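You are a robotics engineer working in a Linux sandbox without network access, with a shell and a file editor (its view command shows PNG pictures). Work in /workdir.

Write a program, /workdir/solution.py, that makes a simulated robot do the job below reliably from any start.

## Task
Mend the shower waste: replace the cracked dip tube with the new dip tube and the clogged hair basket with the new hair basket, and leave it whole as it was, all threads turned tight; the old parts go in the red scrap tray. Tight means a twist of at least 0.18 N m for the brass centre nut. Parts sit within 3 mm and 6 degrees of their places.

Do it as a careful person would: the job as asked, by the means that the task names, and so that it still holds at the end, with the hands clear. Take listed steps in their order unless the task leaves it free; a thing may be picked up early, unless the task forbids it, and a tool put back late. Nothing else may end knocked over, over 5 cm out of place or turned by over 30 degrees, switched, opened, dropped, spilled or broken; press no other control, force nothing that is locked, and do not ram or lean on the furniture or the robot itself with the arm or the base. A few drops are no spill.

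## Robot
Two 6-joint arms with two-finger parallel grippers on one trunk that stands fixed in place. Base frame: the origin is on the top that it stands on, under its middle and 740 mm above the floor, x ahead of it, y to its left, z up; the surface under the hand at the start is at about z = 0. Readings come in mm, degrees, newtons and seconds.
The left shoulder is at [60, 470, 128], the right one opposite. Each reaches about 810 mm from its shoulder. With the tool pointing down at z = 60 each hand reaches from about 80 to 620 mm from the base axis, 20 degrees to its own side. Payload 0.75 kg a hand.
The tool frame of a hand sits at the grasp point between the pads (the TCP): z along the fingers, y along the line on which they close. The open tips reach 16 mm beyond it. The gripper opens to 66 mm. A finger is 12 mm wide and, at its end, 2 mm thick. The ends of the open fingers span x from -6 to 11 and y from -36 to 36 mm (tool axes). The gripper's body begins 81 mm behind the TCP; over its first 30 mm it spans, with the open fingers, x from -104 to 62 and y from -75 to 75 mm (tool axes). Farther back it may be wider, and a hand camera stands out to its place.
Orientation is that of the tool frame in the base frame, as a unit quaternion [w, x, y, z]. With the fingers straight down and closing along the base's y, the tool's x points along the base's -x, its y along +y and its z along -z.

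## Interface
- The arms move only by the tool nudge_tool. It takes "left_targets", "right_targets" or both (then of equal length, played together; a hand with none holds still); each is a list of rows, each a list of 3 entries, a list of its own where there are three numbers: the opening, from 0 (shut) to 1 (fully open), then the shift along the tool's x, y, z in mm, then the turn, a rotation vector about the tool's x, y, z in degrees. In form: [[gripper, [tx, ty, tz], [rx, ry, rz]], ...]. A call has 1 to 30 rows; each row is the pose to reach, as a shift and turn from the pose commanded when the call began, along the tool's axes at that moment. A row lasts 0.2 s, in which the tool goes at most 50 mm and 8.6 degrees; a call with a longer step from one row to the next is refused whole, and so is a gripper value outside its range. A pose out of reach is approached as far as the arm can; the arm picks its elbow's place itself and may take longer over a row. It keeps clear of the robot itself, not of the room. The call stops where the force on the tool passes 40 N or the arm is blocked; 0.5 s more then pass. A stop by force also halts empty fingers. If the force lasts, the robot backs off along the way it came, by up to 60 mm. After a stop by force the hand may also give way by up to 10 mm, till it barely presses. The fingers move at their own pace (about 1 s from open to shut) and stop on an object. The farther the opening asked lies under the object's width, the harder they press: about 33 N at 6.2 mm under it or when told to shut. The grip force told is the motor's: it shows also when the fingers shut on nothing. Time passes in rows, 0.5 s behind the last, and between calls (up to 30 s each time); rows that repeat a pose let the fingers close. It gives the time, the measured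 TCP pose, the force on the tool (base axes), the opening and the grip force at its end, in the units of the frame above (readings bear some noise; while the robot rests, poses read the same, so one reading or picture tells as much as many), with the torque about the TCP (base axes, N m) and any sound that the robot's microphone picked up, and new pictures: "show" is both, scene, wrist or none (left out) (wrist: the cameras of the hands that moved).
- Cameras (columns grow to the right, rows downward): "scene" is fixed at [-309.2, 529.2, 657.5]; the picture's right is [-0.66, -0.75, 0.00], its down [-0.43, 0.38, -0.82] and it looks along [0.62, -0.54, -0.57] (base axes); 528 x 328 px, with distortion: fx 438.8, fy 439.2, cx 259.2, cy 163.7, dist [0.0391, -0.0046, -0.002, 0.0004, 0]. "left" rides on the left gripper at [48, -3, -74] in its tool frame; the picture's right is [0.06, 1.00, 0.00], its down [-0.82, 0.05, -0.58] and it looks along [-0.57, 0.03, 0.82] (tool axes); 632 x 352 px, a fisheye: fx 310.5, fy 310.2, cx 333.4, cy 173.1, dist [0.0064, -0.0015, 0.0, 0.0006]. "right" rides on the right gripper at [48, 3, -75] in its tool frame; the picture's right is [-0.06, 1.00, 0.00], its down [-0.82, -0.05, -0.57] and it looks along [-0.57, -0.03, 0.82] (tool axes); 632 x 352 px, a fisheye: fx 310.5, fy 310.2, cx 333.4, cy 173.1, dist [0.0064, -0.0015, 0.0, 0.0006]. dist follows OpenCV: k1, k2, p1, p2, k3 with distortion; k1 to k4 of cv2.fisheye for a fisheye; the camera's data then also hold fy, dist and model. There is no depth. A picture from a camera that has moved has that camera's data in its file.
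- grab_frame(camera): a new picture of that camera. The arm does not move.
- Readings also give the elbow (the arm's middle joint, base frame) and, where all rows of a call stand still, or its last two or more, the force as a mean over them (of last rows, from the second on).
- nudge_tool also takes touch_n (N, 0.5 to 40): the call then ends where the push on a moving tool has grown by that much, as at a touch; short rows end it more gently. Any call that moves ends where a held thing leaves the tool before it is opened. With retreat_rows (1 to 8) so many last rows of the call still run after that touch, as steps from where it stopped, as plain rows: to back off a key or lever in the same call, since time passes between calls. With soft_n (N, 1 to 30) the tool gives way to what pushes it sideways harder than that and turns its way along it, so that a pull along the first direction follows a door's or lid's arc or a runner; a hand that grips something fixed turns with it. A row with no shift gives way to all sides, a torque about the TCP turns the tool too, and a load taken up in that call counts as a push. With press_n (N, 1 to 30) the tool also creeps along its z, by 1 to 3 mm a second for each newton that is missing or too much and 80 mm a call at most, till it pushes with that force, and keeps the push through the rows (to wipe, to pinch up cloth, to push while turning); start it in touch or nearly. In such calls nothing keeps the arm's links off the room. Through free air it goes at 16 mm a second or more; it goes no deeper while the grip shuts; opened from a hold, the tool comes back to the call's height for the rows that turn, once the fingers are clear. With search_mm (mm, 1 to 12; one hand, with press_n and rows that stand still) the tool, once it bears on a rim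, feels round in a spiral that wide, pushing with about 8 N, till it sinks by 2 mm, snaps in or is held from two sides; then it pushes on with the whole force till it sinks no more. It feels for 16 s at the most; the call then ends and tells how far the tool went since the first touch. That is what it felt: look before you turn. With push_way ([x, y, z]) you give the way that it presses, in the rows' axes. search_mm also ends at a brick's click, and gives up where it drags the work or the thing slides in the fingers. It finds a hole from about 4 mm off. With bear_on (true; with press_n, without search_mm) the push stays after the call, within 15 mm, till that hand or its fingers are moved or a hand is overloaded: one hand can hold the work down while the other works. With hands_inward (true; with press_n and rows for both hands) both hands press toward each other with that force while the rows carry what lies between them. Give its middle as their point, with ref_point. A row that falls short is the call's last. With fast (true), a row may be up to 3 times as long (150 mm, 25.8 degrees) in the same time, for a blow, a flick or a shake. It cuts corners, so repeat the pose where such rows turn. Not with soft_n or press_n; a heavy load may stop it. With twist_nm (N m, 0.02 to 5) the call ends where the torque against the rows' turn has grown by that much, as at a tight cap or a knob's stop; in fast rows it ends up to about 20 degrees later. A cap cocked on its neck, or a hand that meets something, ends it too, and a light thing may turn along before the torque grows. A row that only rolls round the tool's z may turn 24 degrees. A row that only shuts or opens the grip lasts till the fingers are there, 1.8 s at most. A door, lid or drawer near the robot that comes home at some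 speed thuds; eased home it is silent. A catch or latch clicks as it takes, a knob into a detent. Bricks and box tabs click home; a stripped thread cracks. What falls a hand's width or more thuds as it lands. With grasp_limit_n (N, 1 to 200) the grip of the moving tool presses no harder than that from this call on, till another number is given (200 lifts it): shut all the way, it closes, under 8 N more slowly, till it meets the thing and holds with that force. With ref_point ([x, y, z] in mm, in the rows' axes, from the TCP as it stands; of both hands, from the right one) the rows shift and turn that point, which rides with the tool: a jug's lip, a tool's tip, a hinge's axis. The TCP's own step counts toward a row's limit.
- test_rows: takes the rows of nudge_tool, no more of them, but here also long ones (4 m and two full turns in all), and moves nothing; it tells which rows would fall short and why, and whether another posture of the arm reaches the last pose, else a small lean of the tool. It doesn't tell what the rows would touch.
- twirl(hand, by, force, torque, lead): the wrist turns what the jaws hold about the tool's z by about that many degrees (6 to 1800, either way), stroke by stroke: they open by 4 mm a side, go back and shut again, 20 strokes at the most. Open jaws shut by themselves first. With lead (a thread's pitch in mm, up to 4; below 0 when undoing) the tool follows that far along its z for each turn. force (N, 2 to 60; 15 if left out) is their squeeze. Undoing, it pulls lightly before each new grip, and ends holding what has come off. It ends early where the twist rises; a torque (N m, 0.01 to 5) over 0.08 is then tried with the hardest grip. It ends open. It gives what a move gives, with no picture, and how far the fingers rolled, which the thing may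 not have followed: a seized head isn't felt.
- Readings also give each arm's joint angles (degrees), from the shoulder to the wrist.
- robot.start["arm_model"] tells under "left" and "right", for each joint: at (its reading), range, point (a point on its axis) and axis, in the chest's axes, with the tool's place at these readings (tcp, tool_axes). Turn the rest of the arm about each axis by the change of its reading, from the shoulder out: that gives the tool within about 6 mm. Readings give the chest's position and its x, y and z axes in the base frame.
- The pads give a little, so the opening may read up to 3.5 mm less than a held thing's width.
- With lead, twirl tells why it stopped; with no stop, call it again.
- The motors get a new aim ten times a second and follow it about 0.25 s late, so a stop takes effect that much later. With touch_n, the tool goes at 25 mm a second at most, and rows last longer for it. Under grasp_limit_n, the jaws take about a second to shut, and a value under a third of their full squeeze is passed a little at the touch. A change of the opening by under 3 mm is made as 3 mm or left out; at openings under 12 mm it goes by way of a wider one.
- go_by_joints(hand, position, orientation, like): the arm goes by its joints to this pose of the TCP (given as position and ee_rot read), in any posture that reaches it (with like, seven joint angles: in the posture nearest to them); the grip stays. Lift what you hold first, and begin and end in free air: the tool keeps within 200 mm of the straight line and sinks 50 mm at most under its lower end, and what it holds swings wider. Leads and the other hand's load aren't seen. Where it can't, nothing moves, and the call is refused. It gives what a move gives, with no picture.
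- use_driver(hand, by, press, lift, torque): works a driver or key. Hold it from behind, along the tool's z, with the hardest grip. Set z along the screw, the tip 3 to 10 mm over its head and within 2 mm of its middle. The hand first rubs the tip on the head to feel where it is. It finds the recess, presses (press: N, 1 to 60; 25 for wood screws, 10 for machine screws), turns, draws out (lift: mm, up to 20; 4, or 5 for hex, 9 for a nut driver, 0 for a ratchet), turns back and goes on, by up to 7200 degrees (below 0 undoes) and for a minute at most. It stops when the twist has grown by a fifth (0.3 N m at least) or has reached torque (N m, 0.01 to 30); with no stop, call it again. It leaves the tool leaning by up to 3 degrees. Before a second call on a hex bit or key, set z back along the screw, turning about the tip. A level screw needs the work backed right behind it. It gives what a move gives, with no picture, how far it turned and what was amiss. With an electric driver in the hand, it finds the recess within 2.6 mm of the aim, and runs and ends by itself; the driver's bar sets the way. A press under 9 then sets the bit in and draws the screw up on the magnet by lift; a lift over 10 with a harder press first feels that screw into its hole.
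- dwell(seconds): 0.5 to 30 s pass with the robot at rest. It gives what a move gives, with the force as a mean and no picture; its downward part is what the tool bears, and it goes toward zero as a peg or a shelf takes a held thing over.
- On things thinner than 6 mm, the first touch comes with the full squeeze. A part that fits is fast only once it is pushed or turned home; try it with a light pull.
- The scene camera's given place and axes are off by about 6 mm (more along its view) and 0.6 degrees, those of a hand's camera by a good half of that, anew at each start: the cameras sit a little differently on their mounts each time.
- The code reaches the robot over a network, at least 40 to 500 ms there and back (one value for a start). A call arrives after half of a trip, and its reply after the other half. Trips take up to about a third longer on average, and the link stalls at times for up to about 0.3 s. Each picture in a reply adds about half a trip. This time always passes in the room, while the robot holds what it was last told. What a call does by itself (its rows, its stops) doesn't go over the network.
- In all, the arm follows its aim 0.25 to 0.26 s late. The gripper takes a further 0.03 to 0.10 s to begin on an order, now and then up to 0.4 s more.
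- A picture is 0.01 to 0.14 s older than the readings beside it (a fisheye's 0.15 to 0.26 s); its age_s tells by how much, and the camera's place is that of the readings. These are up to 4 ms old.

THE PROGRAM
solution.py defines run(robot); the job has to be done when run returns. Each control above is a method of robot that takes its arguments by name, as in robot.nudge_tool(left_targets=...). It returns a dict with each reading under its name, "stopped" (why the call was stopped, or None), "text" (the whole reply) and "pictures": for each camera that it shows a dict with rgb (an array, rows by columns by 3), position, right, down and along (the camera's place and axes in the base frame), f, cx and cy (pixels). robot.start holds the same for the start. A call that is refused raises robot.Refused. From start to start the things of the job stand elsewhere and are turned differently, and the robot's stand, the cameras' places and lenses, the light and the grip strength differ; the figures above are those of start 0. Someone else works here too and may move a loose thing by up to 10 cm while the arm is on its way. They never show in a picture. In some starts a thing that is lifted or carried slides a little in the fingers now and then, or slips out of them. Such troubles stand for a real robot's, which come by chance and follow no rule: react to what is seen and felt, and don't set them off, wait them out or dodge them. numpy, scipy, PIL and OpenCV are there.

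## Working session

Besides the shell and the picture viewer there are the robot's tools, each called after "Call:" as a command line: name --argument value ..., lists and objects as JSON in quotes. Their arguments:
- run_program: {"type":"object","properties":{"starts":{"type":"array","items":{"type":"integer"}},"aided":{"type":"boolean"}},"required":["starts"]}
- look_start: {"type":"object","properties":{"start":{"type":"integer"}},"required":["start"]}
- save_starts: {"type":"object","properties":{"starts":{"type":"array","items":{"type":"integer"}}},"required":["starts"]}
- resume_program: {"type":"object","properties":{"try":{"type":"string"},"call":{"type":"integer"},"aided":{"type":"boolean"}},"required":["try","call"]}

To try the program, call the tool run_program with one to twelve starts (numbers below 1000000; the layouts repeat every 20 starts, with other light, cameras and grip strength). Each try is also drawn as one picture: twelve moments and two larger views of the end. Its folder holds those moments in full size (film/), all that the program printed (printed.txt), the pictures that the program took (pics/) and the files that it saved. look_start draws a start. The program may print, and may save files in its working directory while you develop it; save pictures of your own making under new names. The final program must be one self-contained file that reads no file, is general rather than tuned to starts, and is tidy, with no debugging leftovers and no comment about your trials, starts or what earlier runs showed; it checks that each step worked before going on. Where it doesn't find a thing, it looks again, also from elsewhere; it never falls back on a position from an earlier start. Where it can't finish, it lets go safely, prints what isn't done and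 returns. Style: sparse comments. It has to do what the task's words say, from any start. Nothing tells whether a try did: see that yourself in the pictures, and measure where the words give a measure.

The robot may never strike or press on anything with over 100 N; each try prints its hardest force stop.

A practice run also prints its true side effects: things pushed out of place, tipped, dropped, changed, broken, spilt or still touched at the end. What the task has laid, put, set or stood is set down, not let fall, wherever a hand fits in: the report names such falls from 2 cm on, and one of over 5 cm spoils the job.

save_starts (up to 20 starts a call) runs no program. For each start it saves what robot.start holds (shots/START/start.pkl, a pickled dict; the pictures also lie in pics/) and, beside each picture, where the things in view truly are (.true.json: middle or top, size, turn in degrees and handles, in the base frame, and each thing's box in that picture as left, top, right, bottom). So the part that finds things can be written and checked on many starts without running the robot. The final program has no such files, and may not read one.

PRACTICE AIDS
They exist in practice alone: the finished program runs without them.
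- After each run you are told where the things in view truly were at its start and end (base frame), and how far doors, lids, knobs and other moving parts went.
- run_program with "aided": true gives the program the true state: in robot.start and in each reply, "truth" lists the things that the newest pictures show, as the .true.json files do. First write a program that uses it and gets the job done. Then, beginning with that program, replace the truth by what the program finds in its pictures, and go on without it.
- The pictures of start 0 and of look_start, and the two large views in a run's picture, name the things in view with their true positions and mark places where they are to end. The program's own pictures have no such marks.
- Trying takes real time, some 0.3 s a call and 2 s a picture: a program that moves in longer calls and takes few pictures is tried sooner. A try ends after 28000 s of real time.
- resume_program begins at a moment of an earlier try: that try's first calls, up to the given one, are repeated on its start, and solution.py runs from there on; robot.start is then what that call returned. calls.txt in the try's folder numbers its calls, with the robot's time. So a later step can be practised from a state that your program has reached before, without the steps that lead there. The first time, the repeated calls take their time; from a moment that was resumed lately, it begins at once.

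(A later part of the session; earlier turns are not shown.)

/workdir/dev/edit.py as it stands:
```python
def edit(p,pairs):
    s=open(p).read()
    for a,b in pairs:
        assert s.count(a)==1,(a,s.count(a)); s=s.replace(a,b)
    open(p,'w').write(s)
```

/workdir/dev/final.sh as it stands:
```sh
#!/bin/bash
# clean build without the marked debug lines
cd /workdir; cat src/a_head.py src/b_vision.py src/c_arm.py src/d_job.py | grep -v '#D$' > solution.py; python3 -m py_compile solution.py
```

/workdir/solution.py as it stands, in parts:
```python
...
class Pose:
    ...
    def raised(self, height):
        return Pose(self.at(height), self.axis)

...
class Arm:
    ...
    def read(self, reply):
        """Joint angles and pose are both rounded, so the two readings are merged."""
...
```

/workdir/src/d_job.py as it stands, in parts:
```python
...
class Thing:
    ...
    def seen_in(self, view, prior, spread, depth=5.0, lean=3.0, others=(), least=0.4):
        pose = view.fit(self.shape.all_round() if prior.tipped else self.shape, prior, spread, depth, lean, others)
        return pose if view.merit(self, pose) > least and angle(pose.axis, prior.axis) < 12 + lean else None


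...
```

```bash
cd /workdir && cat src/c_arm.py
```

```text
JOINTS = [0, 1, 3, 4, 5, 6]
STIFFNESS = np.array([0.75, 4.6, 4.0, 0.17, 0.65, 0.18])  # N m per degree
SAG = np.array([0.0, -1.1, -0.38, 0.0, -0.05, 0.0])
SPARE = np.array([10, 10, 20, 10, 10, 10])
REACH, HAND = 580.0, 200.0  # shoulder to wrist with the elbow still bent; wrist to TCP


@lru_cache
def hand_points(width):
    """Points on the fingers and on the underside of the gripper's body, in the tool frame."""
    z = np.linspace(16.6, -45, 18)
    back, front, thick = (np.interp(z, [-45, -32, -12, 16.6], v) for v in ([-15, -11, -7, -2], [27, 25, 17, 8.6], [42, 14, 7, 1.5]))
    half = np.vstack([np.column_stack([x, width / 2 + y, z]) for x in (back, front) for y in (thick, 0 * z)]
                     + [np.mgrid[-104:67:17, 0:76:25, -81:-80].reshape(3, -1).T])
    return np.vstack([half, half * [1, -1, 1]])


def upheld(position, axes, steepest):
    """Whether the tool tilts by no more than that, with its body above the trays' walls."""
    return angle(axes[:, 2], -UP) <= steepest and min((position + axes @ [x, 0, -81])[2] for x in (-104, 66)) > 33


class Trouble(Exception):
    """The job cannot go on."""


class Retry(Exception):
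    """The step has to be begun again."""


class Lost(Exception):
    """Names an arm and a part that is not where that arm should have it."""


class Arm:
    """One arm, in calibrated poses. Its joints stick, so their aims lead them by the play that friction leaves."""

    def __init__(self, robot, name):
        self.robot, self.name = robot, name
        model, chest = robot.start['arm_model'][name], np.array(robot.start['chest position'])
        self.zero, self.ranges = np.array(model['at'])[JOINTS], np.array(model['range'])[JOINTS]
        self.pivots = np.array(model['point'])[JOINTS] + chest
        self.spindles = np.array([unit(model['axis'][j]) for j in JOINTS])
        self.tool = chest + model['tcp'], Rotation.from_matrix(np.array(model['tool_axes']).T).as_matrix()
        self.shoulder = self.pivots[1]
        self.side = np.sign(self.shoulder[1])
        self.offsets, self.lead, self.grip = np.zeros(6), np.zeros(6), 1.0
        self.load, self.hold, self.lean = None, None, 0
        self.read(robot.start)
        self.eye, self.gaze = camera_mount(robot.start['pictures'][name], self.position, self.axes, self.width)

    def read(self, reply):
        """Joint angles and pose are both rounded, so the two readings are merged."""
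        w, x, y, z = reply[self.name + '_ee_rot']
        joints = np.array(reply[self.name + '_joint angles'])[JOINTS]
        position, axes, jacobian = self.kinematics(joints)
        error = np.r_[reply[self.name + '_position'] - position, turn_of(Rotation.from_quat([x, y, z, w]).as_matrix() @ axes.T)]
        weighted = jacobian.T * [0.2, 0.2, 0.2, 1, 1, 1]
        self.joints = joints + self.offsets + np.linalg.solve(weighted @ jacobian + np.eye(6), weighted @ error)
        self.position, self.axes, _ = self.kinematics(self.joints)
        self.width, self.reply = reply[self.name + '_width'], reply
        return reply

    def kinematics(self, joints):
        """The TCP's position and axes, and their change per degree of each joint."""
        steps = turn(self.spindles * (joints - self.zero)[:, None])
        rotation, shift, spindles, pivots = np.eye(3), np.zeros(3), [], []
        for step, spindle, pivot in zip(steps, self.spindles, self.pivots):
            spindles.append(rotation @ spindle)
            pivots.append(rotation @ pivot + shift)
            rotation = rotation @ step
            shift = pivots[-1] - rotation @ pivot
        position = rotation @ self.tool[0] + shift
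        jacobian = np.hstack([np.radians(np.cross(spindles, position - np.array(pivots))), spindles]).T
        return position, rotation @ self.tool[1], jacobian

    def solve(self, position, axes, joints):
        for _ in range(12):
            p, a, jacobian = self.kinematics(joints)
            error = np.r_[position - p, turn_of(axes @ a.T)]
            step = np.linalg.solve(jacobian.T @ jacobian + 0.01 * np.eye(6), jacobian.T @ error)
            joints = joints + step / max(1, abs(step).max() / 25)
            if abs(jacobian @ step).max() < 0.05:
                break
        return joints

    def toward(self, point):
        return bearing(point - self.shoulder)

    def reaches(self, position, axes):
        return norm(position - HAND * axes[:, 2] - self.shoulder) < REACH

    def manages(self, position, axes):
        """Whether the joints take this pose with travel to spare."""
        joints = self.solve(position, axes, self.joints)
        spare = np.minimum(joints - self.ranges[:, 0], self.ranges[:, 1] - joints)
        return self.reaches(position, axes) and norm(self.kinematics(joints)[0] - position) < 2 and (spare > SPARE).all()

    def slant(self, position):
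        """The least tilt of the fingers away from the shoulder with which the arm reaches this far."""
        return next((t for t in range(0, 40, 2) if self.reaches(position, down(self.toward(position), t))), 40)

    def move(self, position=None, axes=None, grip=None, force=None, pace=22.0, **options):
        """Goes straight to a pose. With force, it expects to meet something there and bears on it with that many N."""
        position = self.position if position is None else np.array(position, float)
        axes = self.axes if axes is None else axes
        self.grip = self.grip if grip is None else grip
        shift, twist = position - self.position, turn_of(axes @ self.axes.T)
        count = int(np.ceil(max(norm(shift) / pace, norm(twist) / 4.5))) + 2
        joints, lead, bias = self.joints, self.lead, SAG - self.offsets
        aims = [self.kinematics(joints + bias + lead)[:2]]
        for k in range(1, count + 1):
            share = np.sin(k / count * np.pi / 2)
            place = self.position + share * shift
            before, joints = joints, self.solve(place, turn(share * twist) @ self.axes, joints)
            play = np.array([0.15, 0.0016 * norm((place - self.shoulder)[:2]), 0.37, 0.1, 0.15, 0.15])
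            if force is None:
                lead = np.clip(np.clip(lead, -play, play) + 15 * play * (joints - before), -play, play)
            else:
                strain = np.degrees(self.kinematics(joints)[2][:3].T @ force) / 1000 / STIFFNESS
                goal = strain + play * np.clip(5 * (joints - self.joints + strain), -1, 1)
                lead = self.lead + share * (goal - self.lead)
            aims.append(self.kinematics(joints + bias + lead)[:2])
        start = self.joints
        reply = self.send(aims, **options)
        self.lead = joints + lead - self.joints
        if reply['stopped']:
            self.lead = np.zeros(6)
        elif force is None:
            slid = (abs(self.joints - start) > 0.2) & (lead * (self.joints - start) > 0.9 * play * abs(self.joints - start))
            self.lead = np.clip(self.lead + 0.6 * slid * (lead - self.lead), -play - 0.2, play + 0.2)
        if self.load:
            if reply['stopped']:
                self.rest()
            if self.width < self.load.width - 8:
                part, self.load = self.load, None
                part.pose = self.held()
                raise Lost(self, part)
        return reply

    def send(self, aims, **options):
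        path = aims[:1]
        for position, axes in aims[1:]:
            p, a = path[-1]
            twist = turn_of(axes @ a.T)
            count = int(max(norm(position - p) / 45, norm(twist) / 8)) + 1
            path += [(p + (position - p) * k / count, turn(twist * k / count) @ a) for k in range(1, count + 1)]
        for first in range(0, len(path) - 1, 30):
            p, a = path[first]
            rows = [[self.grip, ((q - p) @ a).tolist(), turn_of(a.T @ b).tolist()] for q, b in path[first + 1:first + 31]]
            if self.read(self.robot.nudge_tool(**{self.name + '_targets': rows}, **options))['stopped']:
                break
        return self.reply

    def rest(self, grip=None, **options):
        """Keeps the aims as they are; the fingers may move."""
        self.grip = self.grip if grip is None else grip
        aim = self.joints + self.lead
        self.read(self.robot.nudge_tool(**{self.name + '_targets': [[self.grip, [0, 0, 0], [0, 0, 0]]]}, **options))
        self.lead = aim - self.joints
        return self.reply

    def roll(self, degrees, grip=None, step=20.0, **options):
        """Turns the wrist alone, once the fingers have moved; clockwise from above is positive."""
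        count, aim = int(np.ceil(abs(degrees) / step)), self.joints + self.lead
        self.grip = self.grip if grip is None else grip
        rows = [[self.grip, [0, 0, 0], [0, 0, degrees * k / count]] for k in range(grip is None, count + 1)]
        self.read(self.robot.nudge_tool(**{self.name + '_targets': rows}, **options))
        self.lead = np.r_[(aim - self.joints)[:5], 0] * (not self.reply['stopped'])
        return self.reply

    def twist(self):
        return self.reply[self.name + '_wrist_torque'][2]

    def settle(self, position, axes, within=1.0, height=1.5, tries=6):
        """Moves and corrects until the TCP is that near, sideways and in height."""
        for _ in range(tries):
            self.move(position, axes)
            miss = self.position - position
            if self.reply['stopped']:
                break
            if norm(miss[:2]) < within and abs(miss[2]) < height and norm(turn_of(axes @ self.axes.T)) < 1.2:
                return True
        return False

    def lower(self, position, axes):
        """Comes down on a pose by feel; False if the tool lands on something before."""
        for _ in range(3):
            self.move(position, axes, pace=5, touch_n=12)
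            if self.position[2] < position[2] + 4:
                return True
        return False

    def held(self):
        return Pose(self.position + self.axes @ self.hold.foot, self.axes @ self.hold.axis)

    def keep(self, pose):
        self.hold = Pose((pose.foot - self.position) @ self.axes, pose.axis @ self.axes)

    def placing(self, spot, yaw):
        """The tool's pose that has the held part rest on that spot, at the lean that the grip asks for."""
        shape, pose = self.load.shape, leaning(yaw, self.lean)
        axes = down(yaw, self.lean + np.degrees(np.arctan2(-self.hold.axis[0], -self.hold.axis[2])))
        axes = swing(axes @ self.hold.axis, pose.axis) @ axes
        return spot - np.r_[pose.at(shape.height / 2)[:2], shape.extent(pose)[0]] - axes @ self.hold.foot, axes

    def look(self):
        picture = self.rest(show='wrist')['pictures'][self.name]
        view = View(picture, self.position + self.axes @ self.eye, self.axes @ self.gaze)
        mask_fingers(view, self.position, self.axes, self.width)
        return view


def calibrate(arms, sightings):
    """Finds the joints' offsets from sightings (arm, joints, middle and axis in the tool frame) of the shut waste."""

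    def misfit(x):
        rows = [x[:18] / np.tile([1, 1, 1, 2, 2, 2, 0.5, 0.5, 0.5], 2) * 0.6]
        for arm, joints, middle, axis in sightings:
            own = x[9 * arms.index(arm):][:9]
            position, axes, _ = arm.kinematics(joints + own[:6])
            axes = axes @ turn(own[6:])
            rows.append(np.r_[position + axes @ middle - np.r_[x[18:], 90], np.degrees(axes @ axis)[:2] * 1.5]
                        * 130 / norm(middle - arm.eye))
        return np.concatenate(rows)

    guess = np.median([arm.kinematics(q)[0] + arm.kinematics(q)[1] @ middle for arm, q, middle, _ in sightings], axis=0)
    x = least_squares(misfit, np.r_[np.zeros(18), guess[:2]], loss='soft_l1', f_scale=3).x
    x = least_squares(misfit, x, loss='cauchy', f_scale=1.5).x
    for arm, own in zip(arms, (x[:9], x[9:18])):
        arm.offsets = arm.offsets + own[:6]
        arm.eye, arm.gaze = turn(own[6:]) @ arm.eye, turn(own[6:]) @ arm.gaze
        arm.read(arm.reply)
    return Pose(np.r_[x[18:], 0])
```

```bash
cd /workdir && sed -n 1,420p src/d_job.py
```

```text
DEBUG = None #D
class Thing:
    """Something round to look for."""

    def __init__(self, name, shape, tint=None):
        self.name, self.shape, self.tint, self.pose = name, shape, tint, None

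    def middle(self):
        return self.pose.at(self.shape.height / 2)

    def top(self):
        return np.r_[self.middle()[:2], self.shape.extent(self.pose)[1]]

    def seen_in(self, view, prior, spread, depth=5.0, lean=3.0, others=(), least=0.4):
        pose = view.fit(self.shape.all_round() if prior.tipped else self.shape, prior, spread, depth, lean, others)
        return pose if view.merit(self, pose) > least and angle(pose.axis, prior.axis) < 12 + lean else None


class Part(Thing):
    """A part of the waste.

    seat, entry: the height of its foot in the waste when it is home, and when it first meets the waste
    tips: how far above its foot the fingertips come, gripping from its top's side and from its foot's side
    width, opening: of the fingers on it and on their way to it; steepest: the most that they may tilt
    tumble, step: up to what tilt it is looked for, and in what steps
    """

    def __init__(self, name, shape, seat, entry, tips, width, tint=None, opening=66, steepest=57, tumble=180, step=30):
        super().__init__(name, shape, tint)
        self.seat, self.entry, self.tips, self.width, self.opening = seat, entry, tips, width, opening
        self.steepest, self.tumble, self.step = steepest, tumble, step
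        self.snags, self.misses, self.fallen = [], [], False

    def made_out(self, views, middle, others):
        """The pose, any way up, that suits all these views best, and its merit."""
        shape, best = self.shape.all_round(), (0.0, None)
        for guess in [guess for view in views for guess in view.guesses(self, middle, 22, 40, self.step, others)[:3]]:
            fits = [view.fit(shape, guess, 4, 5, 8, others) for view in views]
            merits = [view.merit(self, fit) * view.bare(shape, fit, others) for view, fit in zip(views, fits)]
            k = np.argmax(merits)
            if self.shape is NUT and sum(view.support(BOSS, fit) - view.support(BOSS, Pose(fit.at(17), -fit.axis))
                                         for view, fit in zip(views, fits)) < 0:
                fits[k] = Pose(fits[k].at(17), -fits[k].axis)
            best = max(best, (np.mean(merits), fits[k]), key=lambda entry: entry[0])
            if DEBUG is not None: DEBUG.append((np.mean(merits), fits[k], merits)) #D
        return best

    def grasp(self, pose, yaw, tilt):
        """The tool's pose for a grip; yaw and tilt are taken in the part's own axes."""
        axes = swing(UP, pose.axis) @ down(yaw, tilt)
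        sin, cos = np.sin(np.radians(tilt)), np.cos(np.radians(tilt))
        height = self.tips[int(cos < 0)] + np.copysign(6.1 * sin, cos) + 5.6 * cos
        return pose.at(height) - axes @ [0.3 if self.width < 30 else 2.5, 0, 11], axes

    @lru_cache(maxsize=None)
    def lean(self, tilt):
        """The least lean at which the part can be set down from a grip of this tilt."""
        for lean in sorted(range(-175, 180, 5), key=abs):
            pose = leaning(0, lean)
            position, axes = self.grasp(pose, 0, tilt)
            if upheld(position - self.shape.extent(pose)[0] * UP, axes, self.steepest):
                return lean
        return 180


SURVEY = [(250, 110, 0), (140, 130, 0), (170, 280, 0), (70, 290, -85)]
LOOKOUTS = [(0, 0), (90, 180), (90, 90), (90, -90), (180, 135), (180, -135), (180, 45), (180, -45), (330, -135), (330, 135)]
HOME = np.array([150.0, 320.0, 220.0])
TIP = np.array([3.4, 0.0, 16.6])
CLEAR = 118.0  # height above everything on the table
STROKE, LOOSE = 200.0, 84.0  # degrees of one turn of the wrist; the nut's height at the thread's start
AJAR = 0.58
FEEL = [np.zeros(3)] * 3 + [r * heading(a) for r in (1.2, 2.2) for a in (0, 180, 90, 270)]


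class Job:
    def __init__(self, robot):
        self.arms = self.left, self.right = Arm(robot, 'left'), Arm(robot, 'right')
        self.cover = Part('cover', COVER, 67, 74.5, [34, 44], 22.6, opening=42.6, tumble=30)
        self.nut = Part('nut', NUT, 76, 89, [2.5, 12], 25.5, (0.05, 0.52), opening=37.5, tumble=100, step=20)
        self.old_basket = Part('clogged basket', OLD_BASKET, 45, 89, [23.5, 28], 47.5, (0.08, 0.29), steepest=32)
        self.old_tube = Part('cracked tube', TUBE, 18, 40.5, [38.5, 20], 47.5, (0.03, 0.33), steepest=32)
        self.new_tube = Part('new tube', TUBE, 18, 40.5, [38.5, 20], 47.5, (0.0, 0.04))
        self.new_basket = Part('new basket', BASKET, 45, 89, [22, 28], 47, (-0.3, -0.1))
        self.waste = Thing('waste', SHUT)
        self.stack = [self.old_tube, self.old_basket, self.nut, self.cover]
        self.parts = self.stack + [self.new_tube, self.new_basket]
        self.tray = self.room = self.worker = self.helper = None
        self.surveys, self.filled = 0, None

    def restack(self, stack):
        self.stack, self.waste.shape = stack, BODY
        for part in stack:
            self.waste.shape = self.waste.shape.carrying(part.shape, part.seat, part is self.cover)

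    def unstack(self, part):
        self.restack([other for other in self.stack if other is not part])

    def loose(self, but):
        return [part for part in self.parts if part is not but and part not in self.stack]

    def could_lie(self, part, pose):
        """False for a pose in mid-air or in the place of another part."""
        middle, radius = pose.at(part.shape.height / 2), part.shape.radius
        highest = 100 if self.waste.pose.offset(middle)[0] < BODY.radius + radius else 55
        return part.shape.extent(pose)[0] < highest and all(
            norm(middle - other.middle()) > min(radius, other.shape.radius) - 22 for other in self.loose(part))

    # ---- getting about and looking

    def travel(self, arm, position, axes, grip=None):
        """Goes to a pose by way of a safe height; False if it is out of reach."""
        height = CLEAR + (norm(arm.hold.foot) - 12 if arm.load else 22)
        legs = [(position, axes, grip)]
        if norm((position - arm.position)[:2]) > 30 or angle(arm.axes[:, 0], axes[:, 0]) > 30:
            if position[2] < height - 8:
                legs.insert(0, (np.r_[position[:2], height], axes, grip))
            if arm.position[2] < height - 8:
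                legs.insert(0, (np.r_[arm.position[:2], height], arm.axes, None))
        for leg in legs:
            if arm.move(*leg)['stopped']:
                return False
        if norm(arm.position - position) > 12:
            arm.move(position, axes)
        return norm(arm.position - position) < 15

    def withdraw(self, arm):
        if norm(arm.position - HOME * [1, arm.side, 1]) > 30:
            self.travel(arm, HOME * [1, arm.side, 1], down(-40 * arm.side), 1.0)

    def use(self, arm):
        self.withdraw(self.left if arm is self.right else self.right)
        return arm

    def peek(self, arm, point, yaw, gap=45.0):
        """A picture with the point between the open fingers, gap ahead of them."""
        tilt = arm.slant(point + gap * UP - 20 * heading(arm.toward(point)))
        axes = down(arm.toward(point), tilt) if tilt > 12 else turn(-tilt * heading(arm.toward(point) + 90)) @ down(yaw)
        self.travel(arm, point + axes @ [gap / 3, 0, -gap], axes, 1.0)
        return arm.look()

    def examine(self, arm, part, middle):
        """Measures from three sides how a part lies; gives the merit and the pose."""
        gap = max(55 + part.shape.radius / 2, 135 - middle[2] if self.waste.pose.offset(middle)[0] < 160 else 0)
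        views = [self.peek(arm, middle, arm.toward(middle) + swivel, gap) for swivel in (-55, 55, 0)]
        merit, pose = part.made_out(views, middle, [(self.waste.shape, self.waste.pose)])
        print('examined', round(merit, 2), pose and (pose.at(part.shape.height / 2), round(angle(pose.axis, UP)))); tr(arm, TRUE[part.name]) #D
        return (merit, pose) if pose and self.could_lie(part, pose) else (0.0, None)

    def search(self, arm, thing, best=(0.0, None)):
        """Looks for a thing from high up, at several places round where it last was."""
        last, others = np.r_[thing.pose.foot[:2], 50], [(self.waste.shape, self.waste.pose)]
        way, tried = arm.toward(last), [best[1].at(thing.shape.height / 2)] if best[1] else []
        for k, (radius, aside) in enumerate(LOOKOUTS):
            point = last + radius * heading(way + aside)
            point[0] = np.clip(point[0], 150 - abs(point[1]) / 1.2, 400)
            view = self.peek(arm, point, way, 180)
            if thing is self.cover and self.nut.seen_in(view, self.waste.pose.raised(self.nut.seat), 10):
                view.hide(BODY, self.waste.pose)  # the open waste looks much like the cover
            guesses = [view.fit(thing.shape, Pose(point - 48 * UP), 170, 8, 4)]
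            if thing is self.waste:
                if view.merit(thing, guesses[0]) > 0.5:
                    return Pose(guesses[0].foot)
                continue
            if view.merit(thing, guesses[0]) < 0.58:
                guesses += view.guesses(thing, point, 150, 45, thing.step * 6 // 5, others)[:5]
            guesses.sort(key=lambda pose: -view.merit(thing, pose))
            for guess in guesses:
                middle = guess.at(thing.shape.height / 2)
                if view.merit(thing, guess) > 0.35 and len(tried) < 2 * k + 2 and all(norm(middle - p) > 25 for p in tried):
                    tried.append(middle)
                    best = max(best, self.examine(arm, thing, middle), key=lambda entry: entry[0])
                if best[0] > max(0.42, 0.56 - 0.04 * k):
                    return best[1]
        raise Trouble(f'the {thing.name} was not found')

    def find(self, arm, thing, yaw):
        """Brings the hand over a thing and measures where it is."""
        for _ in range(4):
            view, last = self.peek(arm, thing.top(), yaw), thing.pose
            flat = thing in (self.waste, self.nut, self.cover)
            pose = thing.seen_in(view, last if last.tipped else Pose(last.foot), 25, 3, 0.5 if flat else 3)
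            thing.pose = pose or self.search(arm, thing)
            if pose and norm(pose.foot - last.foot) < 18:
                return view
        raise Trouble(f'the {thing.name} was not seen clearly')

    def seated(self, view, part, height):
        """The part's height in the waste, if it stands there upright at about this height."""
        waste = self.waste.pose
        pose = part.seen_in(view, waste.raised(height), 4, 8, 4, [(BODY, waste)], 0.3)
        if pose and waste.offset(pose.at(part.shape.height))[0] < 2.5 and angle(pose.axis, waste.axis) < 5:
            return waste.offset(pose.foot)[1]
        return None

    def locate(self, arm, part):
        """Finds out where a part went that got away. On the waste's axis, the nut or the cover may be fast."""
        self.unstack(part)
        self.release(arm)
        part.pose, part.fallen = self.search(arm, part), True
        if part in (self.nut, self.cover) and not part.pose.tipped and self.waste.pose.offset(part.pose.foot)[0] < 4:
            self.restack(self.stack + [part])

    def survey(self):
        shots, shift = [], min(40, 25 * self.surveys) * heading(150 * self.surveys)
        self.surveys += 1
        for arm in self.arms:
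            for x, y, yaw in SURVEY:
                arm.move(shift + [x, y * arm.side, 250], down(yaw * arm.side))
                shots.append((arm, arm.look(), arm.joints))
        fits = [view.fit(SHUT, Pose([260, -20, 0]), 170, 15, 4) for _, view, _ in shots[0:2] + shots[4:6]]
        waste = max(fits, key=lambda p: p.score * min(1, p.seen / 0.7))
        if waste.score < 0.35:
            raise Retry('the waste was not found')
        for arm in self.arms:
            way = arm.toward(waste.foot)
            for swivel, least in ((0, 0), (-0.8 * way, 0), (0, 25)):
                tilt = max(least, arm.slant(waste.at(165) - 50 * heading(way)))
                axes = down(way, tilt) @ turn([0, 0, -swivel])
                arm.move(waste.at(100) + axes @ [35, 0, -75], axes)
                shots.append((arm, arm.look(), arm.joints))
            self.withdraw(arm)
        sightings = []
        for arm, view, joints in shots:
            pose, (position, axes, _) = view.fit(SHUT, waste, 28, 15, 4), arm.kinematics(joints)
            if pose.score > 0.4 and pose.seen > 0.55:
                sightings.append((arm, joints, (pose.at(90) - position) @ axes, pose.axis @ axes))
        print('survey', round(waste.score, 2), [sum(s[0] is arm for s in sightings) for arm in self.arms]) #D
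        if min(sum(arm is seer for seer, *_ in sightings) for arm in self.arms) < 3:
            raise Retry('the waste was not seen clearly')
        self.waste.pose = calibrate(self.arms, sightings)
        for arm, view, joints in shots:
            position, axes, _ = arm.kinematics(joints + arm.offsets)
            view.eye, view.axes = position + axes @ arm.eye, axes @ arm.gaze
        views = [view for _, view, _ in shots]
        self.tray = find_tray(views[4:8])
        if not self.tray:
            raise Retry('the red tray was not found')
        for part in (self.new_tube, self.new_basket):
            poses = [part.seen_in(view, Pose([280, 230, 5]), 170, least=0.5) for view in views[:3]]
            part.pose = max(filter(None, poses), key=lambda p: p.score * p.seen, default=Pose([280, 230, 5]))
        self.worker, self.helper = sorted(self.arms, key=lambda arm: norm(self.waste.pose.foot - arm.shoulder))
        self.room = np.maximum(*[self.map_room(arm, shift) for arm in (self.helper, self.worker)])
        if np.isinf(self.parking(self.worker, self.cover).min()):
            raise Retry('no free place was found on the table')

    def map_room(self, arm, shift):
        views = []
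        for x, tilt in ((-20, -20), (20, 0), (120, 0)):
            arm.move(shift + [x, 235 * arm.side, 250], down(0, tilt))
            views.append(arm.look())
        return find_room(views)

    # ---- handling

    def clearance(self, part, position, axes, others=()):
        """How far the hand keeps from all but this part while its fingers open and shut."""
        points = position + np.vstack([hand_points(width) for width in (part.opening, part.width + 6)]) @ axes.T
        things = [self.waste] + self.loose(part)
        wall = (abs((points - self.tray[0]) @ turn(self.tray[1] * UP))[:, :2] - [118, 98]).max(1)
        return min([shape.gap(pose, points) for shape, pose in [*others, *((thing.shape, thing.pose) for thing in things)]]
                   + [np.maximum(abs(wall) - 6, points[:, 2] - 28).min()])

    def choose_grip(self, arm, part, yaw, tilt, others):
        """The yaw and tilt nearest to these that keep the hand clear and bring a tipped part most nearly upright."""
        floor, options = min(5, part.shape.extent(part.pose)[0]), []
        for way in (bearing(part.pose.axis) if part.pose.tipped else yaw) + np.arange(0, 360, 15):
            for slope in range(tilt - 180, tilt + 180, 5):
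                position, axes = part.grasp(part.pose, way, slope)
                swivel = angle(axes[:, 1], heading(yaw + 90))
                if swivel < 165 and upheld(position, axes, max(tilt + 1, part.steepest)):
                    points = position + hand_points(part.width + 4) @ axes.T
                    if part.shape.gap(part.pose, points) > 0.5 and points[:, 2].min() > floor:
                        cost = abs(slope - tilt) / 6 + angle(axes[:, 2], -UP) / 8 + abs(part.lean(slope)) / 6 + swivel / 100
                        cost += 10 * sum(norm(turn_of(axes @ missed.T)) < 40 for missed in part.misses)
                        room = self.clearance(part, position, axes, others)
                        options.append((cost - 2 * min(5, room) - 8 * min(1, room), way, slope))
        for cost, way, slope in sorted(options):
            if arm.manages(*part.grasp(part.pose, way, slope)):
                print('grip cost %.1f way %.0f slope %d lean %d tool %.0f room %.1f' % (cost, way - yaw, slope, part.lean(slope), angle(part.grasp(part.pose, way, slope)[1][:, 2], -UP), self.clearance(part, *part.grasp(part.pose, way, slope), others))) #D
                return way, slope
        raise Retry(f'the {part.name} lies where it cannot be gripped')

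    def take(self, arm, part, yaw, tilt=0):
        """Shuts the fingers on a part that was just seen."""
        for _ in range(3):
            position, axes = part.grasp(part.pose, yaw, tilt)
            above = position + max(22, part.top()[2] - position[2] + 28) * UP
            if not self.travel(arm, above, axes, part.opening / 66):
                break
            arm.settle(above, axes, 1.5, 4, 2)
            if not arm.lower(position, axes):
                part.snags += [Pose(arm.position + arm.axes @ (TIP + [0, side * arm.width / 2, 0])) for side in (1, -1)]
                break
            arm.settle(position, axes, 1.0, 1.0, 3)
            pose = part.seen_in(arm.look(), part.pose, 6, 2, 1.5, least=0.3)
            if pose is None:
                break
            part.pose = Pose(pose.foot, part.pose.axis)
            miss = part.grasp(part.pose, yaw, tilt)[0] - arm.position
            if norm(miss[:2]) < 2.5 and abs(miss[2]) < 2:
                arm.keep(part.pose)
                arm.hold.foot[1] = 0
                arm.rest(0.0)
                if abs(arm.width - part.width) < 4:
                    arm.load, arm.lean, part.snags, part.misses = part, part.lean(tilt), [], []
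                    return
                break
        part.misses.append(axes)
        self.release(arm)
        raise Retry(f'the {part.name} could not be gripped')

    def pick_up(self, arm, part, yaw, tilt=0):
        """Lifts a loose part however it lies; False if the grip had to be a crooked one."""
        if len(part.misses) % 4 == 3:
            part.pose = self.search(arm, part, (0.5, part.pose))
        stand = self.find(arm, part, yaw).fit(STAND, Pose(part.pose.foot * [1, 1, 0]), 80, 1, 0.5)
        others = [(SNAG, snag) for snag in part.snags] + [(STAND, stand)] * (stand.score > 0.42)
        tilt = max(tilt, arm.slant(part.pose.foot * [1, 1, 0] + (CLEAR + 40) * UP))
        way, slope = self.choose_grip(arm, part, yaw, tilt, others)
        self.take(arm, part, way, slope)
        arm.move(arm.position + 20 * UP)
        arm.move(arm.position + 30 * UP)
        return -10 <= slope - tilt <= 15

    def fetch(self, arm, part, yaw, tilt=0):
        """Gets a loose part upright into the fingers; a tipped one is first stood up on the table."""
        for _ in range(4):
            if self.pick_up(arm, part, yaw, tilt):
                return
            self.park(arm, yaw)
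            merit, pose = self.examine(arm, part, part.middle())
            part.pose = pose if merit > 0.53 else self.search(arm, part, (merit, pose))
        raise Trouble(f'the {part.name} could not be stood up')

    def release(self, arm):
        arm.load, arm.lean = None, 0
        arm.move(force=0 * UP)
        arm.rest(arm.grip or min(1.0, (arm.width + 14) / 66))
        arm.move(arm.position - 35 * arm.axes[:, 2])

    def check_load(self, arm):
        """Measures how the part lies in the fingers."""
        view = arm.look()
        pose = arm.load.seen_in(view, arm.held(), 5, 4, 3, least=0.3) or arm.load.seen_in(view, arm.held(), 15, 15, 15, least=0.35)
        if pose:
            arm.keep(pose)
        return view

    def see_waste(self, arm):
        """Measures the held part and the waste under it in one picture."""
        pose = self.waste.seen_in(self.check_load(arm), self.waste.pose, 10, 2, 0.5, [(arm.load.shape, arm.held())])
        self.waste.pose = Pose((pose or self.waste.pose).foot)
        return pose

    def lift_out(self, arm, part):
        """Draws the held part out of the waste; False if what lies under it comes along."""
        position, axes = arm.position, arm.axes
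        arm.settle(position + 12 * UP, axes, 3, 2.5, 3)
        under, pose = (self.old_tube, self.waste.pose.raised(18)) if part is self.old_basket else (self.waste, self.waste.pose)
        seen = under.seen_in(self.check_load(arm), pose.raised(4), 8, 10, 4, [(part.shape, arm.held())])
        print('lift', arm.position - position, seen and seen.foot - pose.foot) #D
        if arm.position[2] < position[2] + 7 or seen and seen.foot[2] > pose.foot[2] + 5:
            arm.move(position, axes, force=-2 * UP)
            return False
        self.unstack(part)
        for height in range(25, int(part.entry - part.seat) + 30, 20):
            arm.move(position + height * UP, axes)
        return True

    def set_down(self, arm, spot, yaw):
        """Lays the held part there; False if it meets something on the way down."""
        if not self.travel(arm, *arm.placing(spot + 60 * UP, yaw)):
            return False
        self.check_load(arm)
        if not arm.lower(*arm.placing(spot + 7 * UP, yaw)):
            arm.move(*arm.placing(spot + 80 * UP, yaw))
            return False
        arm.move(*arm.placing(spot, yaw), force=-3 * UP)
        pose = arm.held()
        arm.load.pose = pose if arm.lean else Pose(np.r_[pose.foot[:2], spot[2]])
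        self.release(arm)
        return True

    def parking(self, arm, part):
        """What it costs to stand the part on each cell; the bare table between the arm's foot and the post is best."""
        room = np.minimum(self.room, distance(self.waste.pose.foot) - BODY.radius)
        for other in self.loose(part):
            room = np.minimum(room, distance(other.middle()) - other.shape.radius)
        cost = distance(np.array([70, 200 * arm.side])) + 10 * np.maximum(0, max(part.shape.radius + 20, 45) - room)
        cost[(distance(0 * UP) < 150) | (abs(distance(arm.shoulder) - 350) > 125) | (room < part.shape.radius + 5)] = np.inf
        return cost

    def park(self, arm, yaw):
        part, cost = arm.load, self.parking(arm, arm.load)
        while np.isfinite(cost.min()):
            spot = np.r_[CELLS.reshape(-1, 2)[cost.argmin()], 0]
            ways = [way for way in yaw + np.array([0, 40, -40, 80, -80])
                    if self.clearance(part, *arm.placing(spot, way)) > 5 and arm.manages(*arm.placing(spot, way))]
            print('spot', spot, self.room.flat[cost.argmin()], np.array(ways) - yaw) #D
            if ways and self.set_down(arm, spot, ways[0]):
                return
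            cost[distance(spot) < (60 if ways else 25)] = np.inf
        raise Trouble(f'there is no room for the {part.name}')

    def waste_is_there(self, arm, yaw):
        """A wide part hides the waste from above, so it is then seen from the side."""
        part, waste = arm.load, self.waste.pose
        if part.shape.radius < 30:
            return self.travel(arm, *arm.placing(waste.at(CLEAR - 8), yaw)) and self.see_waste(arm)
        way = arm.toward(waste.foot)
        self.travel(arm, *arm.placing(waste.at(CLEAR) - 165 * heading(way), way + 95 * arm.side))
        view = self.check_load(arm)
        view.hide(part.shape, arm.held())
        pose = self.waste.seen_in(view, waste, 14, 3, 0.5, least=0.22)
        print('sight', pose and (pose.foot - waste.foot, round(pose.score, 2), round(pose.seen, 2))) #D
        return pose and norm(pose.foot - waste.foot) < 12 and self.travel(arm, *arm.placing(waste.at(CLEAR - 8), yaw))
```

```bash
cd /workdir && sed -n 420,760p src/d_job.py; sed -n 318,330p src/d_job.py
```

```text
    def insert(self, arm, part, yaw):
        """Sets the held part into the waste; where it lands on the rim, it is lifted and tried again."""
        if self.waste_is_there(arm, yaw) and arm.lower(*arm.placing(self.waste.pose.at(max(part.entry + 14, 68)), yaw)):
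            for shift in FEEL:
                for first in (True, False):
                    self.see_waste(arm)
                    waste = self.waste.pose
                    if first or norm((arm.held().foot - waste.foot - shift)[:2]) > 0.9:
                        arm.settle(*arm.placing(waste.at(part.entry + 4) + shift, yaw), 0.6, 1.5, 4)
                if waste.offset(arm.held().foot)[1] > part.entry + 10:
                    break
                arm.move(*arm.placing(waste.at(max(part.entry - 7, part.seat)) + shift, yaw))
                print('peck', shift, '%.1f' % waste.offset(arm.held().foot)[1], arm.reply[arm.name + '_force']) #D
                if waste.offset(arm.held().foot)[1] < part.entry - 2.8:
                    return
                arm.move(*arm.placing(waste.at(part.entry + 7) + shift, yaw))
        self.park(arm, yaw)
        self.find(arm, self.waste, yaw)
        raise Retry(f'the {part.name} did not go in')

    def press_home(self, arm, height, yaw, forces):
        waste = self.waste.pose
        for step in np.arange(waste.offset(arm.held().foot)[1] - 15, height + 4, -15):
            arm.move(*arm.placing(waste.at(step), yaw))
        for force in forces:
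            arm.move(*arm.placing(waste.at(height), yaw), force=-force * UP)
            print('press', force, '%.1f' % waste.offset(arm.held().foot)[1]) #D
            if waste.offset(arm.held().foot)[1] < height + 1.5:
                break

    def leave_seated(self, arm, part, yaw, within):
        self.release(arm)
        self.restack(self.stack + [part])
        part.pose = self.waste.pose.raised(part.seat)
        height = self.seated(self.find(arm, self.waste, yaw), part, part.seat)
        print(part.name, 'seated', height); tr(arm, 'new', 'cover', 'nut', 'body') #D
        if height is None or height > part.seat + within:
            raise Lost(arm, part)

    # ---- the cover

    def hold_down(self, arm):
        """Sets the shut fingertips, coming in low, on the ledge between the cover and the flange's edge."""
        way = arm.toward(self.waste.pose.foot)
        inward, axes, radius = heading(way), down(way, 55) @ turn([0, 0, -90 * arm.side]), 58.5
        spot = self.waste.pose.at(100) - radius * inward
        arm.move(spot - 130 * inward + 106 * UP, down(way + 90 * arm.side), grip=1.0)
        arm.move(spot - 50 * axes[:, 2], axes)
        pose = self.waste.seen_in(arm.look(), self.waste.pose, 14, 6, 1.5, least=0.3)
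        arm.rest(0.0)
        for _ in range(4 if pose else 0):
            spot = pose.at(75.5) - radius * inward - axes @ TIP
            arm.settle(spot + 7 * UP, axes, 0.8, 2.5, 4)
            arm.move(spot, axes, force=-2 * UP)
            pose = self.waste.seen_in(arm.look(), pose, 6, 3, 1.5, least=0.3) or pose
            beside, height = pose.offset(arm.position + arm.axes @ TIP)
            print('ledge %.1f %.1f' % (beside, height)) #D
            if 58.3 < beside < 61.2 and abs(height - 75) < 2.5:
                return arm.position, axes
            radius += np.clip(59.7 - beside, -2, 2) * 0.7
            arm.move(spot + 8 * UP - 3 * inward, axes)
        raise Retry('the waste could not be held down')

    def let_up(self, arm):
        way = arm.toward(self.waste.pose.foot)
        arm.move(arm.position + 8 * UP - 45 * arm.axes[:, 2])
        arm.move(self.waste.pose.at(206) - 190 * heading(way), down(way + 90 * arm.side), grip=1.0)
        self.withdraw(arm)

    def cover_yaw(self):
        """The fingers close in line with the helper's, so that the waste cannot tip toward them."""
        return self.helper.toward(self.waste.pose.foot) + 70 * self.helper.side

    def pull_cover(self, arm, helper, yaw):
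        part, ledge = self.cover, self.hold_down(helper)
        push = 0.25 * heading(helper.toward(self.waste.pose.foot)) - UP
        self.find(arm, self.waste, yaw)
        part.pose = self.waste.pose.raised(part.seat)
        self.take(arm, part, yaw)
        position, axes = arm.position, arm.axes
        for force in range(6, 36, 4):
            if force != 10:
                helper.move(*ledge, force=max(10, force - 4) * push)
            popped = 'pop' in arm.move(position, axes, force=force * UP)['text']
            print('pull', force, arm.position - position, helper.position - ledge[0]) #D
            if popped or arm.position[2] > position[2] + 9:
                arm.move(position + 32 * UP, axes)
                break
            if helper.read(arm.reply) and helper.position[2] < ledge[0][2] - 5:
                break
        helper.read(arm.reply)
        if arm.position[2] < position[2] + 25 or norm(helper.position - ledge[0]) > 6:
            arm.move(position, axes, force=-2 * UP)
            self.release(arm)
            raise Retry('the cover did not come off')
        self.unstack(part)

    def open_cover(self):
        arm, yaw = self.use(self.worker), self.cover_yaw()
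        if self.cover in self.stack:
            self.find(arm, self.waste, yaw)
            arm.move(arm.position + 30 * UP - 30 * heading(arm.toward(arm.position)))
            try:
                self.pull_cover(arm, self.helper, yaw)
            finally:
                self.let_up(self.helper)
        else:
            self.fetch(arm, self.cover, yaw)
        self.park(arm, yaw)

    def close_cover(self):
        arm, part, yaw = self.use(self.worker), self.cover, self.cover_yaw()
        self.find(arm, self.waste, yaw)
        if part in self.stack:
            part.pose = self.waste.pose.raised(part.seat + 1)
            self.take(arm, part, yaw)
            self.unstack(part)
        else:
            self.fetch(arm, part, yaw)
            self.insert(arm, part, yaw)
        for force in range(4, 36, 5):
            heard = arm.move(*arm.placing(self.waste.pose.at(part.seat), yaw), force=-force * UP)['text']
            print('push', force, '%.1f' % self.waste.pose.offset(arm.held().foot)[1], arm.reply[arm.name + '_force']) #D
            if 'snap' in heard or arm.reply['stopped']:
                break
        self.leave_seated(arm, part, yaw, 1.5 if 'snap' in heard else 0.7)

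    # ---- the nut

    def nut_yaw(self):
        return 0.35 * self.worker.toward(self.waste.pose.foot)

    def centre_on_nut(self, arm, height, yaw):
        """Measures the nut between the open fingers and corrects their place; gives its height, if it is seen."""
        view = arm.look()
        self.waste.pose = Pose((self.waste.seen_in(view, self.waste.pose, 6, 2, 0.5) or self.waste.pose).foot)
        seen = self.seated(view, self.nut, height)
        position, axes = self.nut.grasp(self.waste.pose.raised(max(self.nut.seat + 0.5, seen or height)), yaw, 0)
        if norm(arm.position - position) > 1.5:
            arm.settle(position, axes, 1.0, 1.0, 4)
        return seen

    def grip_nut(self, arm, height, yaw, press):
        """Turns the open fingers to yaw, shuts them on the nut and bears down, so that the waste stays put."""
        arm.move(force=0 * UP)
        arm.roll(bearing(-arm.axes[:, 0]) - yaw, AJAR)
        seen = self.centre_on_nut(arm, height, yaw)
        arm.rest(0.0)
        arm.move(force=-press * UP)
        return seen

    def undo_nut(self):
        arm, part, yaw = self.use(self.worker), self.nut, self.nut_yaw()
        if part not in self.stack:
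            self.fetch(arm, part, yaw)
            return self.park(arm, yaw)
        start = yaw - STROKE / 2
        height = self.seated(self.find(arm, self.waste, yaw), part, part.seat + 3) or part.seat
        self.travel(arm, *part.grasp(self.waste.pose.raised(height + 20), start, 0), AJAR)
        self.centre_on_nut(arm, height, start)
        self.grip_nut(arm, height, start, 12)
        arm.roll(-45, step=5)
        arm.move(force=0 * UP)
        arm.roll(45 - STROKE)
        for _ in range(9):
            arm.roll(STROKE, AJAR)
            height = min(LOOSE, height + 2)
            height = self.centre_on_nut(arm, height, start) or height
            print('%.1f' % height, end=' ') #D
            arm.roll(-STROKE, 0.0)
            for _ in range(2):
                arm.roll(STROKE, AJAR)
                arm.roll(-STROKE, 0.0)
            if height > LOOSE - 1.2:
                arm.load = part
                arm.keep(self.waste.pose.raised(LOOSE))
                if self.lift_out(arm, part):
                    return self.park(arm, yaw)
                print('nut still on') #D
                arm.load = None
                arm.move(force=0 * UP)
        self.release(arm)
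        raise Retry('the nut did not come off')

    def run_nut_down(self, arm, start):
        """Turns the nut until it meets its seat; gives the twist that the wrist reads while the nut runs free."""
        height, drags = LOOSE, []
        for stroke in range(20):
            height = self.grip_nut(arm, height - 0.6, start, 6) or height - 0.7
            near = height < self.nut.seat + 1.3
            print('%.1f' % height, end=' ') #D
            if stroke > 5 and height > LOOSE - 1.5:
                break
            if not arm.roll(STROKE, step=7 if near else 20, twist_nm=0.1 if near else 0.2)['stopped']:
                drags.append(arm.twist())
            elif near:
                return np.median(drags)
        self.release(arm)
        raise Retry('the nut did not run down')

    def do_up_nut(self):
        arm, part, yaw = self.use(self.worker), self.nut, self.nut_yaw()
        if part in self.stack:
            self.undo_nut()
        self.fetch(arm, part, yaw)
        self.insert(arm, part, yaw)
        self.press_home(arm, LOOSE, yaw, (3,))
        arm.load = None
        self.restack(self.stack + [part])
        if angle(arm.axes[:, 2], -UP) > 3:
            arm.rest(AJAR)
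            arm.move(*part.grasp(self.waste.pose.raised(LOOSE), yaw, 0))
        drag = self.run_nut_down(arm, yaw + STROKE / 2)
        for enough in (0.33, 0.3, 0.27, 0.24, 0.22):
            self.grip_nut(arm, part.seat, yaw + 20, 6)
            twists = [0]
            while len(twists) < 15 and min(twists[-2:]) < 0.33:
                arm.roll(3)
                twists.append(arm.twist() - drag)
            print('twists', np.round(np.array(twists) * 100).astype(int)) #D
            if np.convolve(twists, [0.5, 0.5]).max() >= enough:
                return self.release(arm)
        self.release(arm)
        raise Trouble('the nut did not get tight')

    # ---- the tube and the basket

    def tray_place(self, part):
        """Where a part lies along and across the tray, or None if it does not lie in it."""
        place = ((part.middle() - self.tray[0]) @ turn(self.tray[1] * UP))[:2]
        return place if (abs(place) < [105, 85]).all() and part.shape.extent(part.pose)[0] < 12 else None

    def lay_in_tray(self, arm, part):
        places = np.array([(along, across) for across in (0, 35, -35) for along in (-50, 50)])
        if self.filled is not None:
            places = sorted(places, key=lambda place: -min(95, norm(place - self.filled)))
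        for attempt in range(8):
            place = np.r_[places[attempt // 2], 0]
            spot = self.tray[0] + turn(self.tray[1] * UP) @ place
            yaw = arm.toward(spot)
            aside = 2.4 * part.shape.radius * (-1) ** attempt * heading(yaw - 90)
            self.travel(arm, *arm.placing(spot + (CLEAR + 12 * attempt) * UP + aside - 40 * heading(yaw), yaw))
            view = self.check_load(arm)
            view.hide(part.shape, arm.held())
            tray = find_tray([view], self.tray)
            print('tray', self.tray, tray) #D
            if tray:
                self.tray, seen = tray, tray[0] + turn(tray[1] * UP) @ place
                if norm(seen - spot) < 25 and self.set_down(arm, seen, yaw):
                    return
        raise Trouble('no place was found in the tray')

    def scrap(self, part):
        arm = self.use(self.right)
        if part in self.stack:
            yaw = arm.toward(self.waste.pose.foot)
            self.find(arm, self.waste, yaw)
            part.pose = self.waste.pose.raised(part.seat)
            self.take(arm, part, yaw, arm.slant(self.waste.pose.at(CLEAR + 40)))
            if not self.lift_out(arm, part):
                self.release(arm)
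                part.tips[0] += 1
                raise Retry(f'the {part.name} is stuck')
        elif part.fallen or self.tray_place(part) is None:
            part.fallen = False
            self.pick_up(arm, part, arm.toward(part.pose.foot))
        if arm.load:
            self.lay_in_tray(arm, part)
        view = self.peek(arm, part.top(), arm.toward(part.pose.foot), 150)
        self.tray = find_tray([view], self.tray) or self.tray
        if not part.seen_in(view, part.pose, 15):
            part.pose = self.search(arm, part)
        if self.tray_place(part) is None:
            raise Retry(f'the {part.name} is not in the tray')
        self.filled = self.tray_place(part)

    def fit_spare(self, part):
        arm = self.use(self.left)
        self.fetch(arm, part, arm.toward(part.pose.foot), arm.slant(self.waste.pose.at(CLEAR + 40)))
        yaw = arm.toward(self.waste.pose.foot)
        self.insert(arm, part, yaw)
        self.press_home(arm, part.seat, yaw, (3, 8, 14))
        self.leave_seated(arm, part, yaw, 4)

    # ---- the whole job

    def steps(self):
        return [('find the parts', self.survey),
                ('take off the cover', self.open_cover),
                ('undo the nut', self.undo_nut),
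                ('scrap the clogged basket', lambda: self.scrap(self.old_basket)),
                ('scrap the cracked tube', lambda: self.scrap(self.old_tube)),
                ('fit the new tube', lambda: self.fit_spare(self.new_tube)),
                ('fit the new basket', lambda: self.fit_spare(self.new_basket)),
                ('tighten the nut', self.do_up_nut),
                ('put on the cover', self.close_cover)]

    def attempt(self, step):
        for _ in range(8):
            try:
                return step()
            except Retry as retry:
                reason = str(retry)
            except Lost as lost:
                arm, part = lost.args
                reason = f'the {part.name} got away'
                self.locate(arm, part)
            print(f'Again: {reason}.')
        raise Trouble(reason)

    def leave(self):
        for arm in sorted(self.arms, key=lambda arm: arm.load is not None):
            with suppress(Trouble, Lost):
                if arm.load:
                    self.park(arm, bearing(-arm.axes[:, 0]))
            with suppress(Lost):
                if arm.load:
                    arm.lower(arm.position * [1, 1, 0], arm.axes)
            if not arm.grip:
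                self.release(arm)
            self.withdraw(arm)


def run(robot):
    job = Job(robot)
    steps = job.steps()
    try:
        while steps:
            job.attempt(steps[0][1])
            steps.pop(0)
    except (Trouble, robot.Refused) as trouble:
        print(f'Stopped, as {trouble}. Not done: {", ".join(name for name, _ in steps)}.')
    job.leave()
            part.pose = self.search(arm, part, (0.5, part.pose))
        stand = self.find(arm, part, yaw).fit(STAND, Pose(part.pose.foot * [1, 1, 0]), 80, 1, 0.5)
        others = [(SNAG, snag) for snag in part.snags] + [(STAND, stand)] * (stand.score > 0.42)
        tilt = max(tilt, arm.slant(part.pose.foot * [1, 1, 0] + (CLEAR + 40) * UP))
        way, slope = self.choose_grip(arm, part, yaw, tilt, others)
        self.take(arm, part, way, slope)
        arm.move(arm.position + 20 * UP)
        arm.move(arm.position + 30 * UP)
        return -10 <= slope - tilt <= 15

    def fetch(self, arm, part, yaw, tilt=0):
        """Gets a loose part upright into the fingers; a tipped one is first stood up on the table."""
        for _ in range(4):
```

```bash
cd /workdir && python3 - <<'E'
exec(open('dev/edit.py').read())
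edit('src/d_job.py',[("self.nut.seen_in(view, self.waste.pose.raised(self.nut.seat), 10):","self.nut.seen_in(view, self.waste.pose.raised(self.nut.seat), 10, least=0.25):")])
E
dev/final.sh && cp solution.py old/final_047.py && rm -rf old/src_047 && cp -r src old/src_047 && wc -l solution.py && grep -n 'DEBUG\|TRUE\| tr(' solution.py; python3 -m pyflakes solution.py 2>/dev/null
```

```text
1412 solution.py
```

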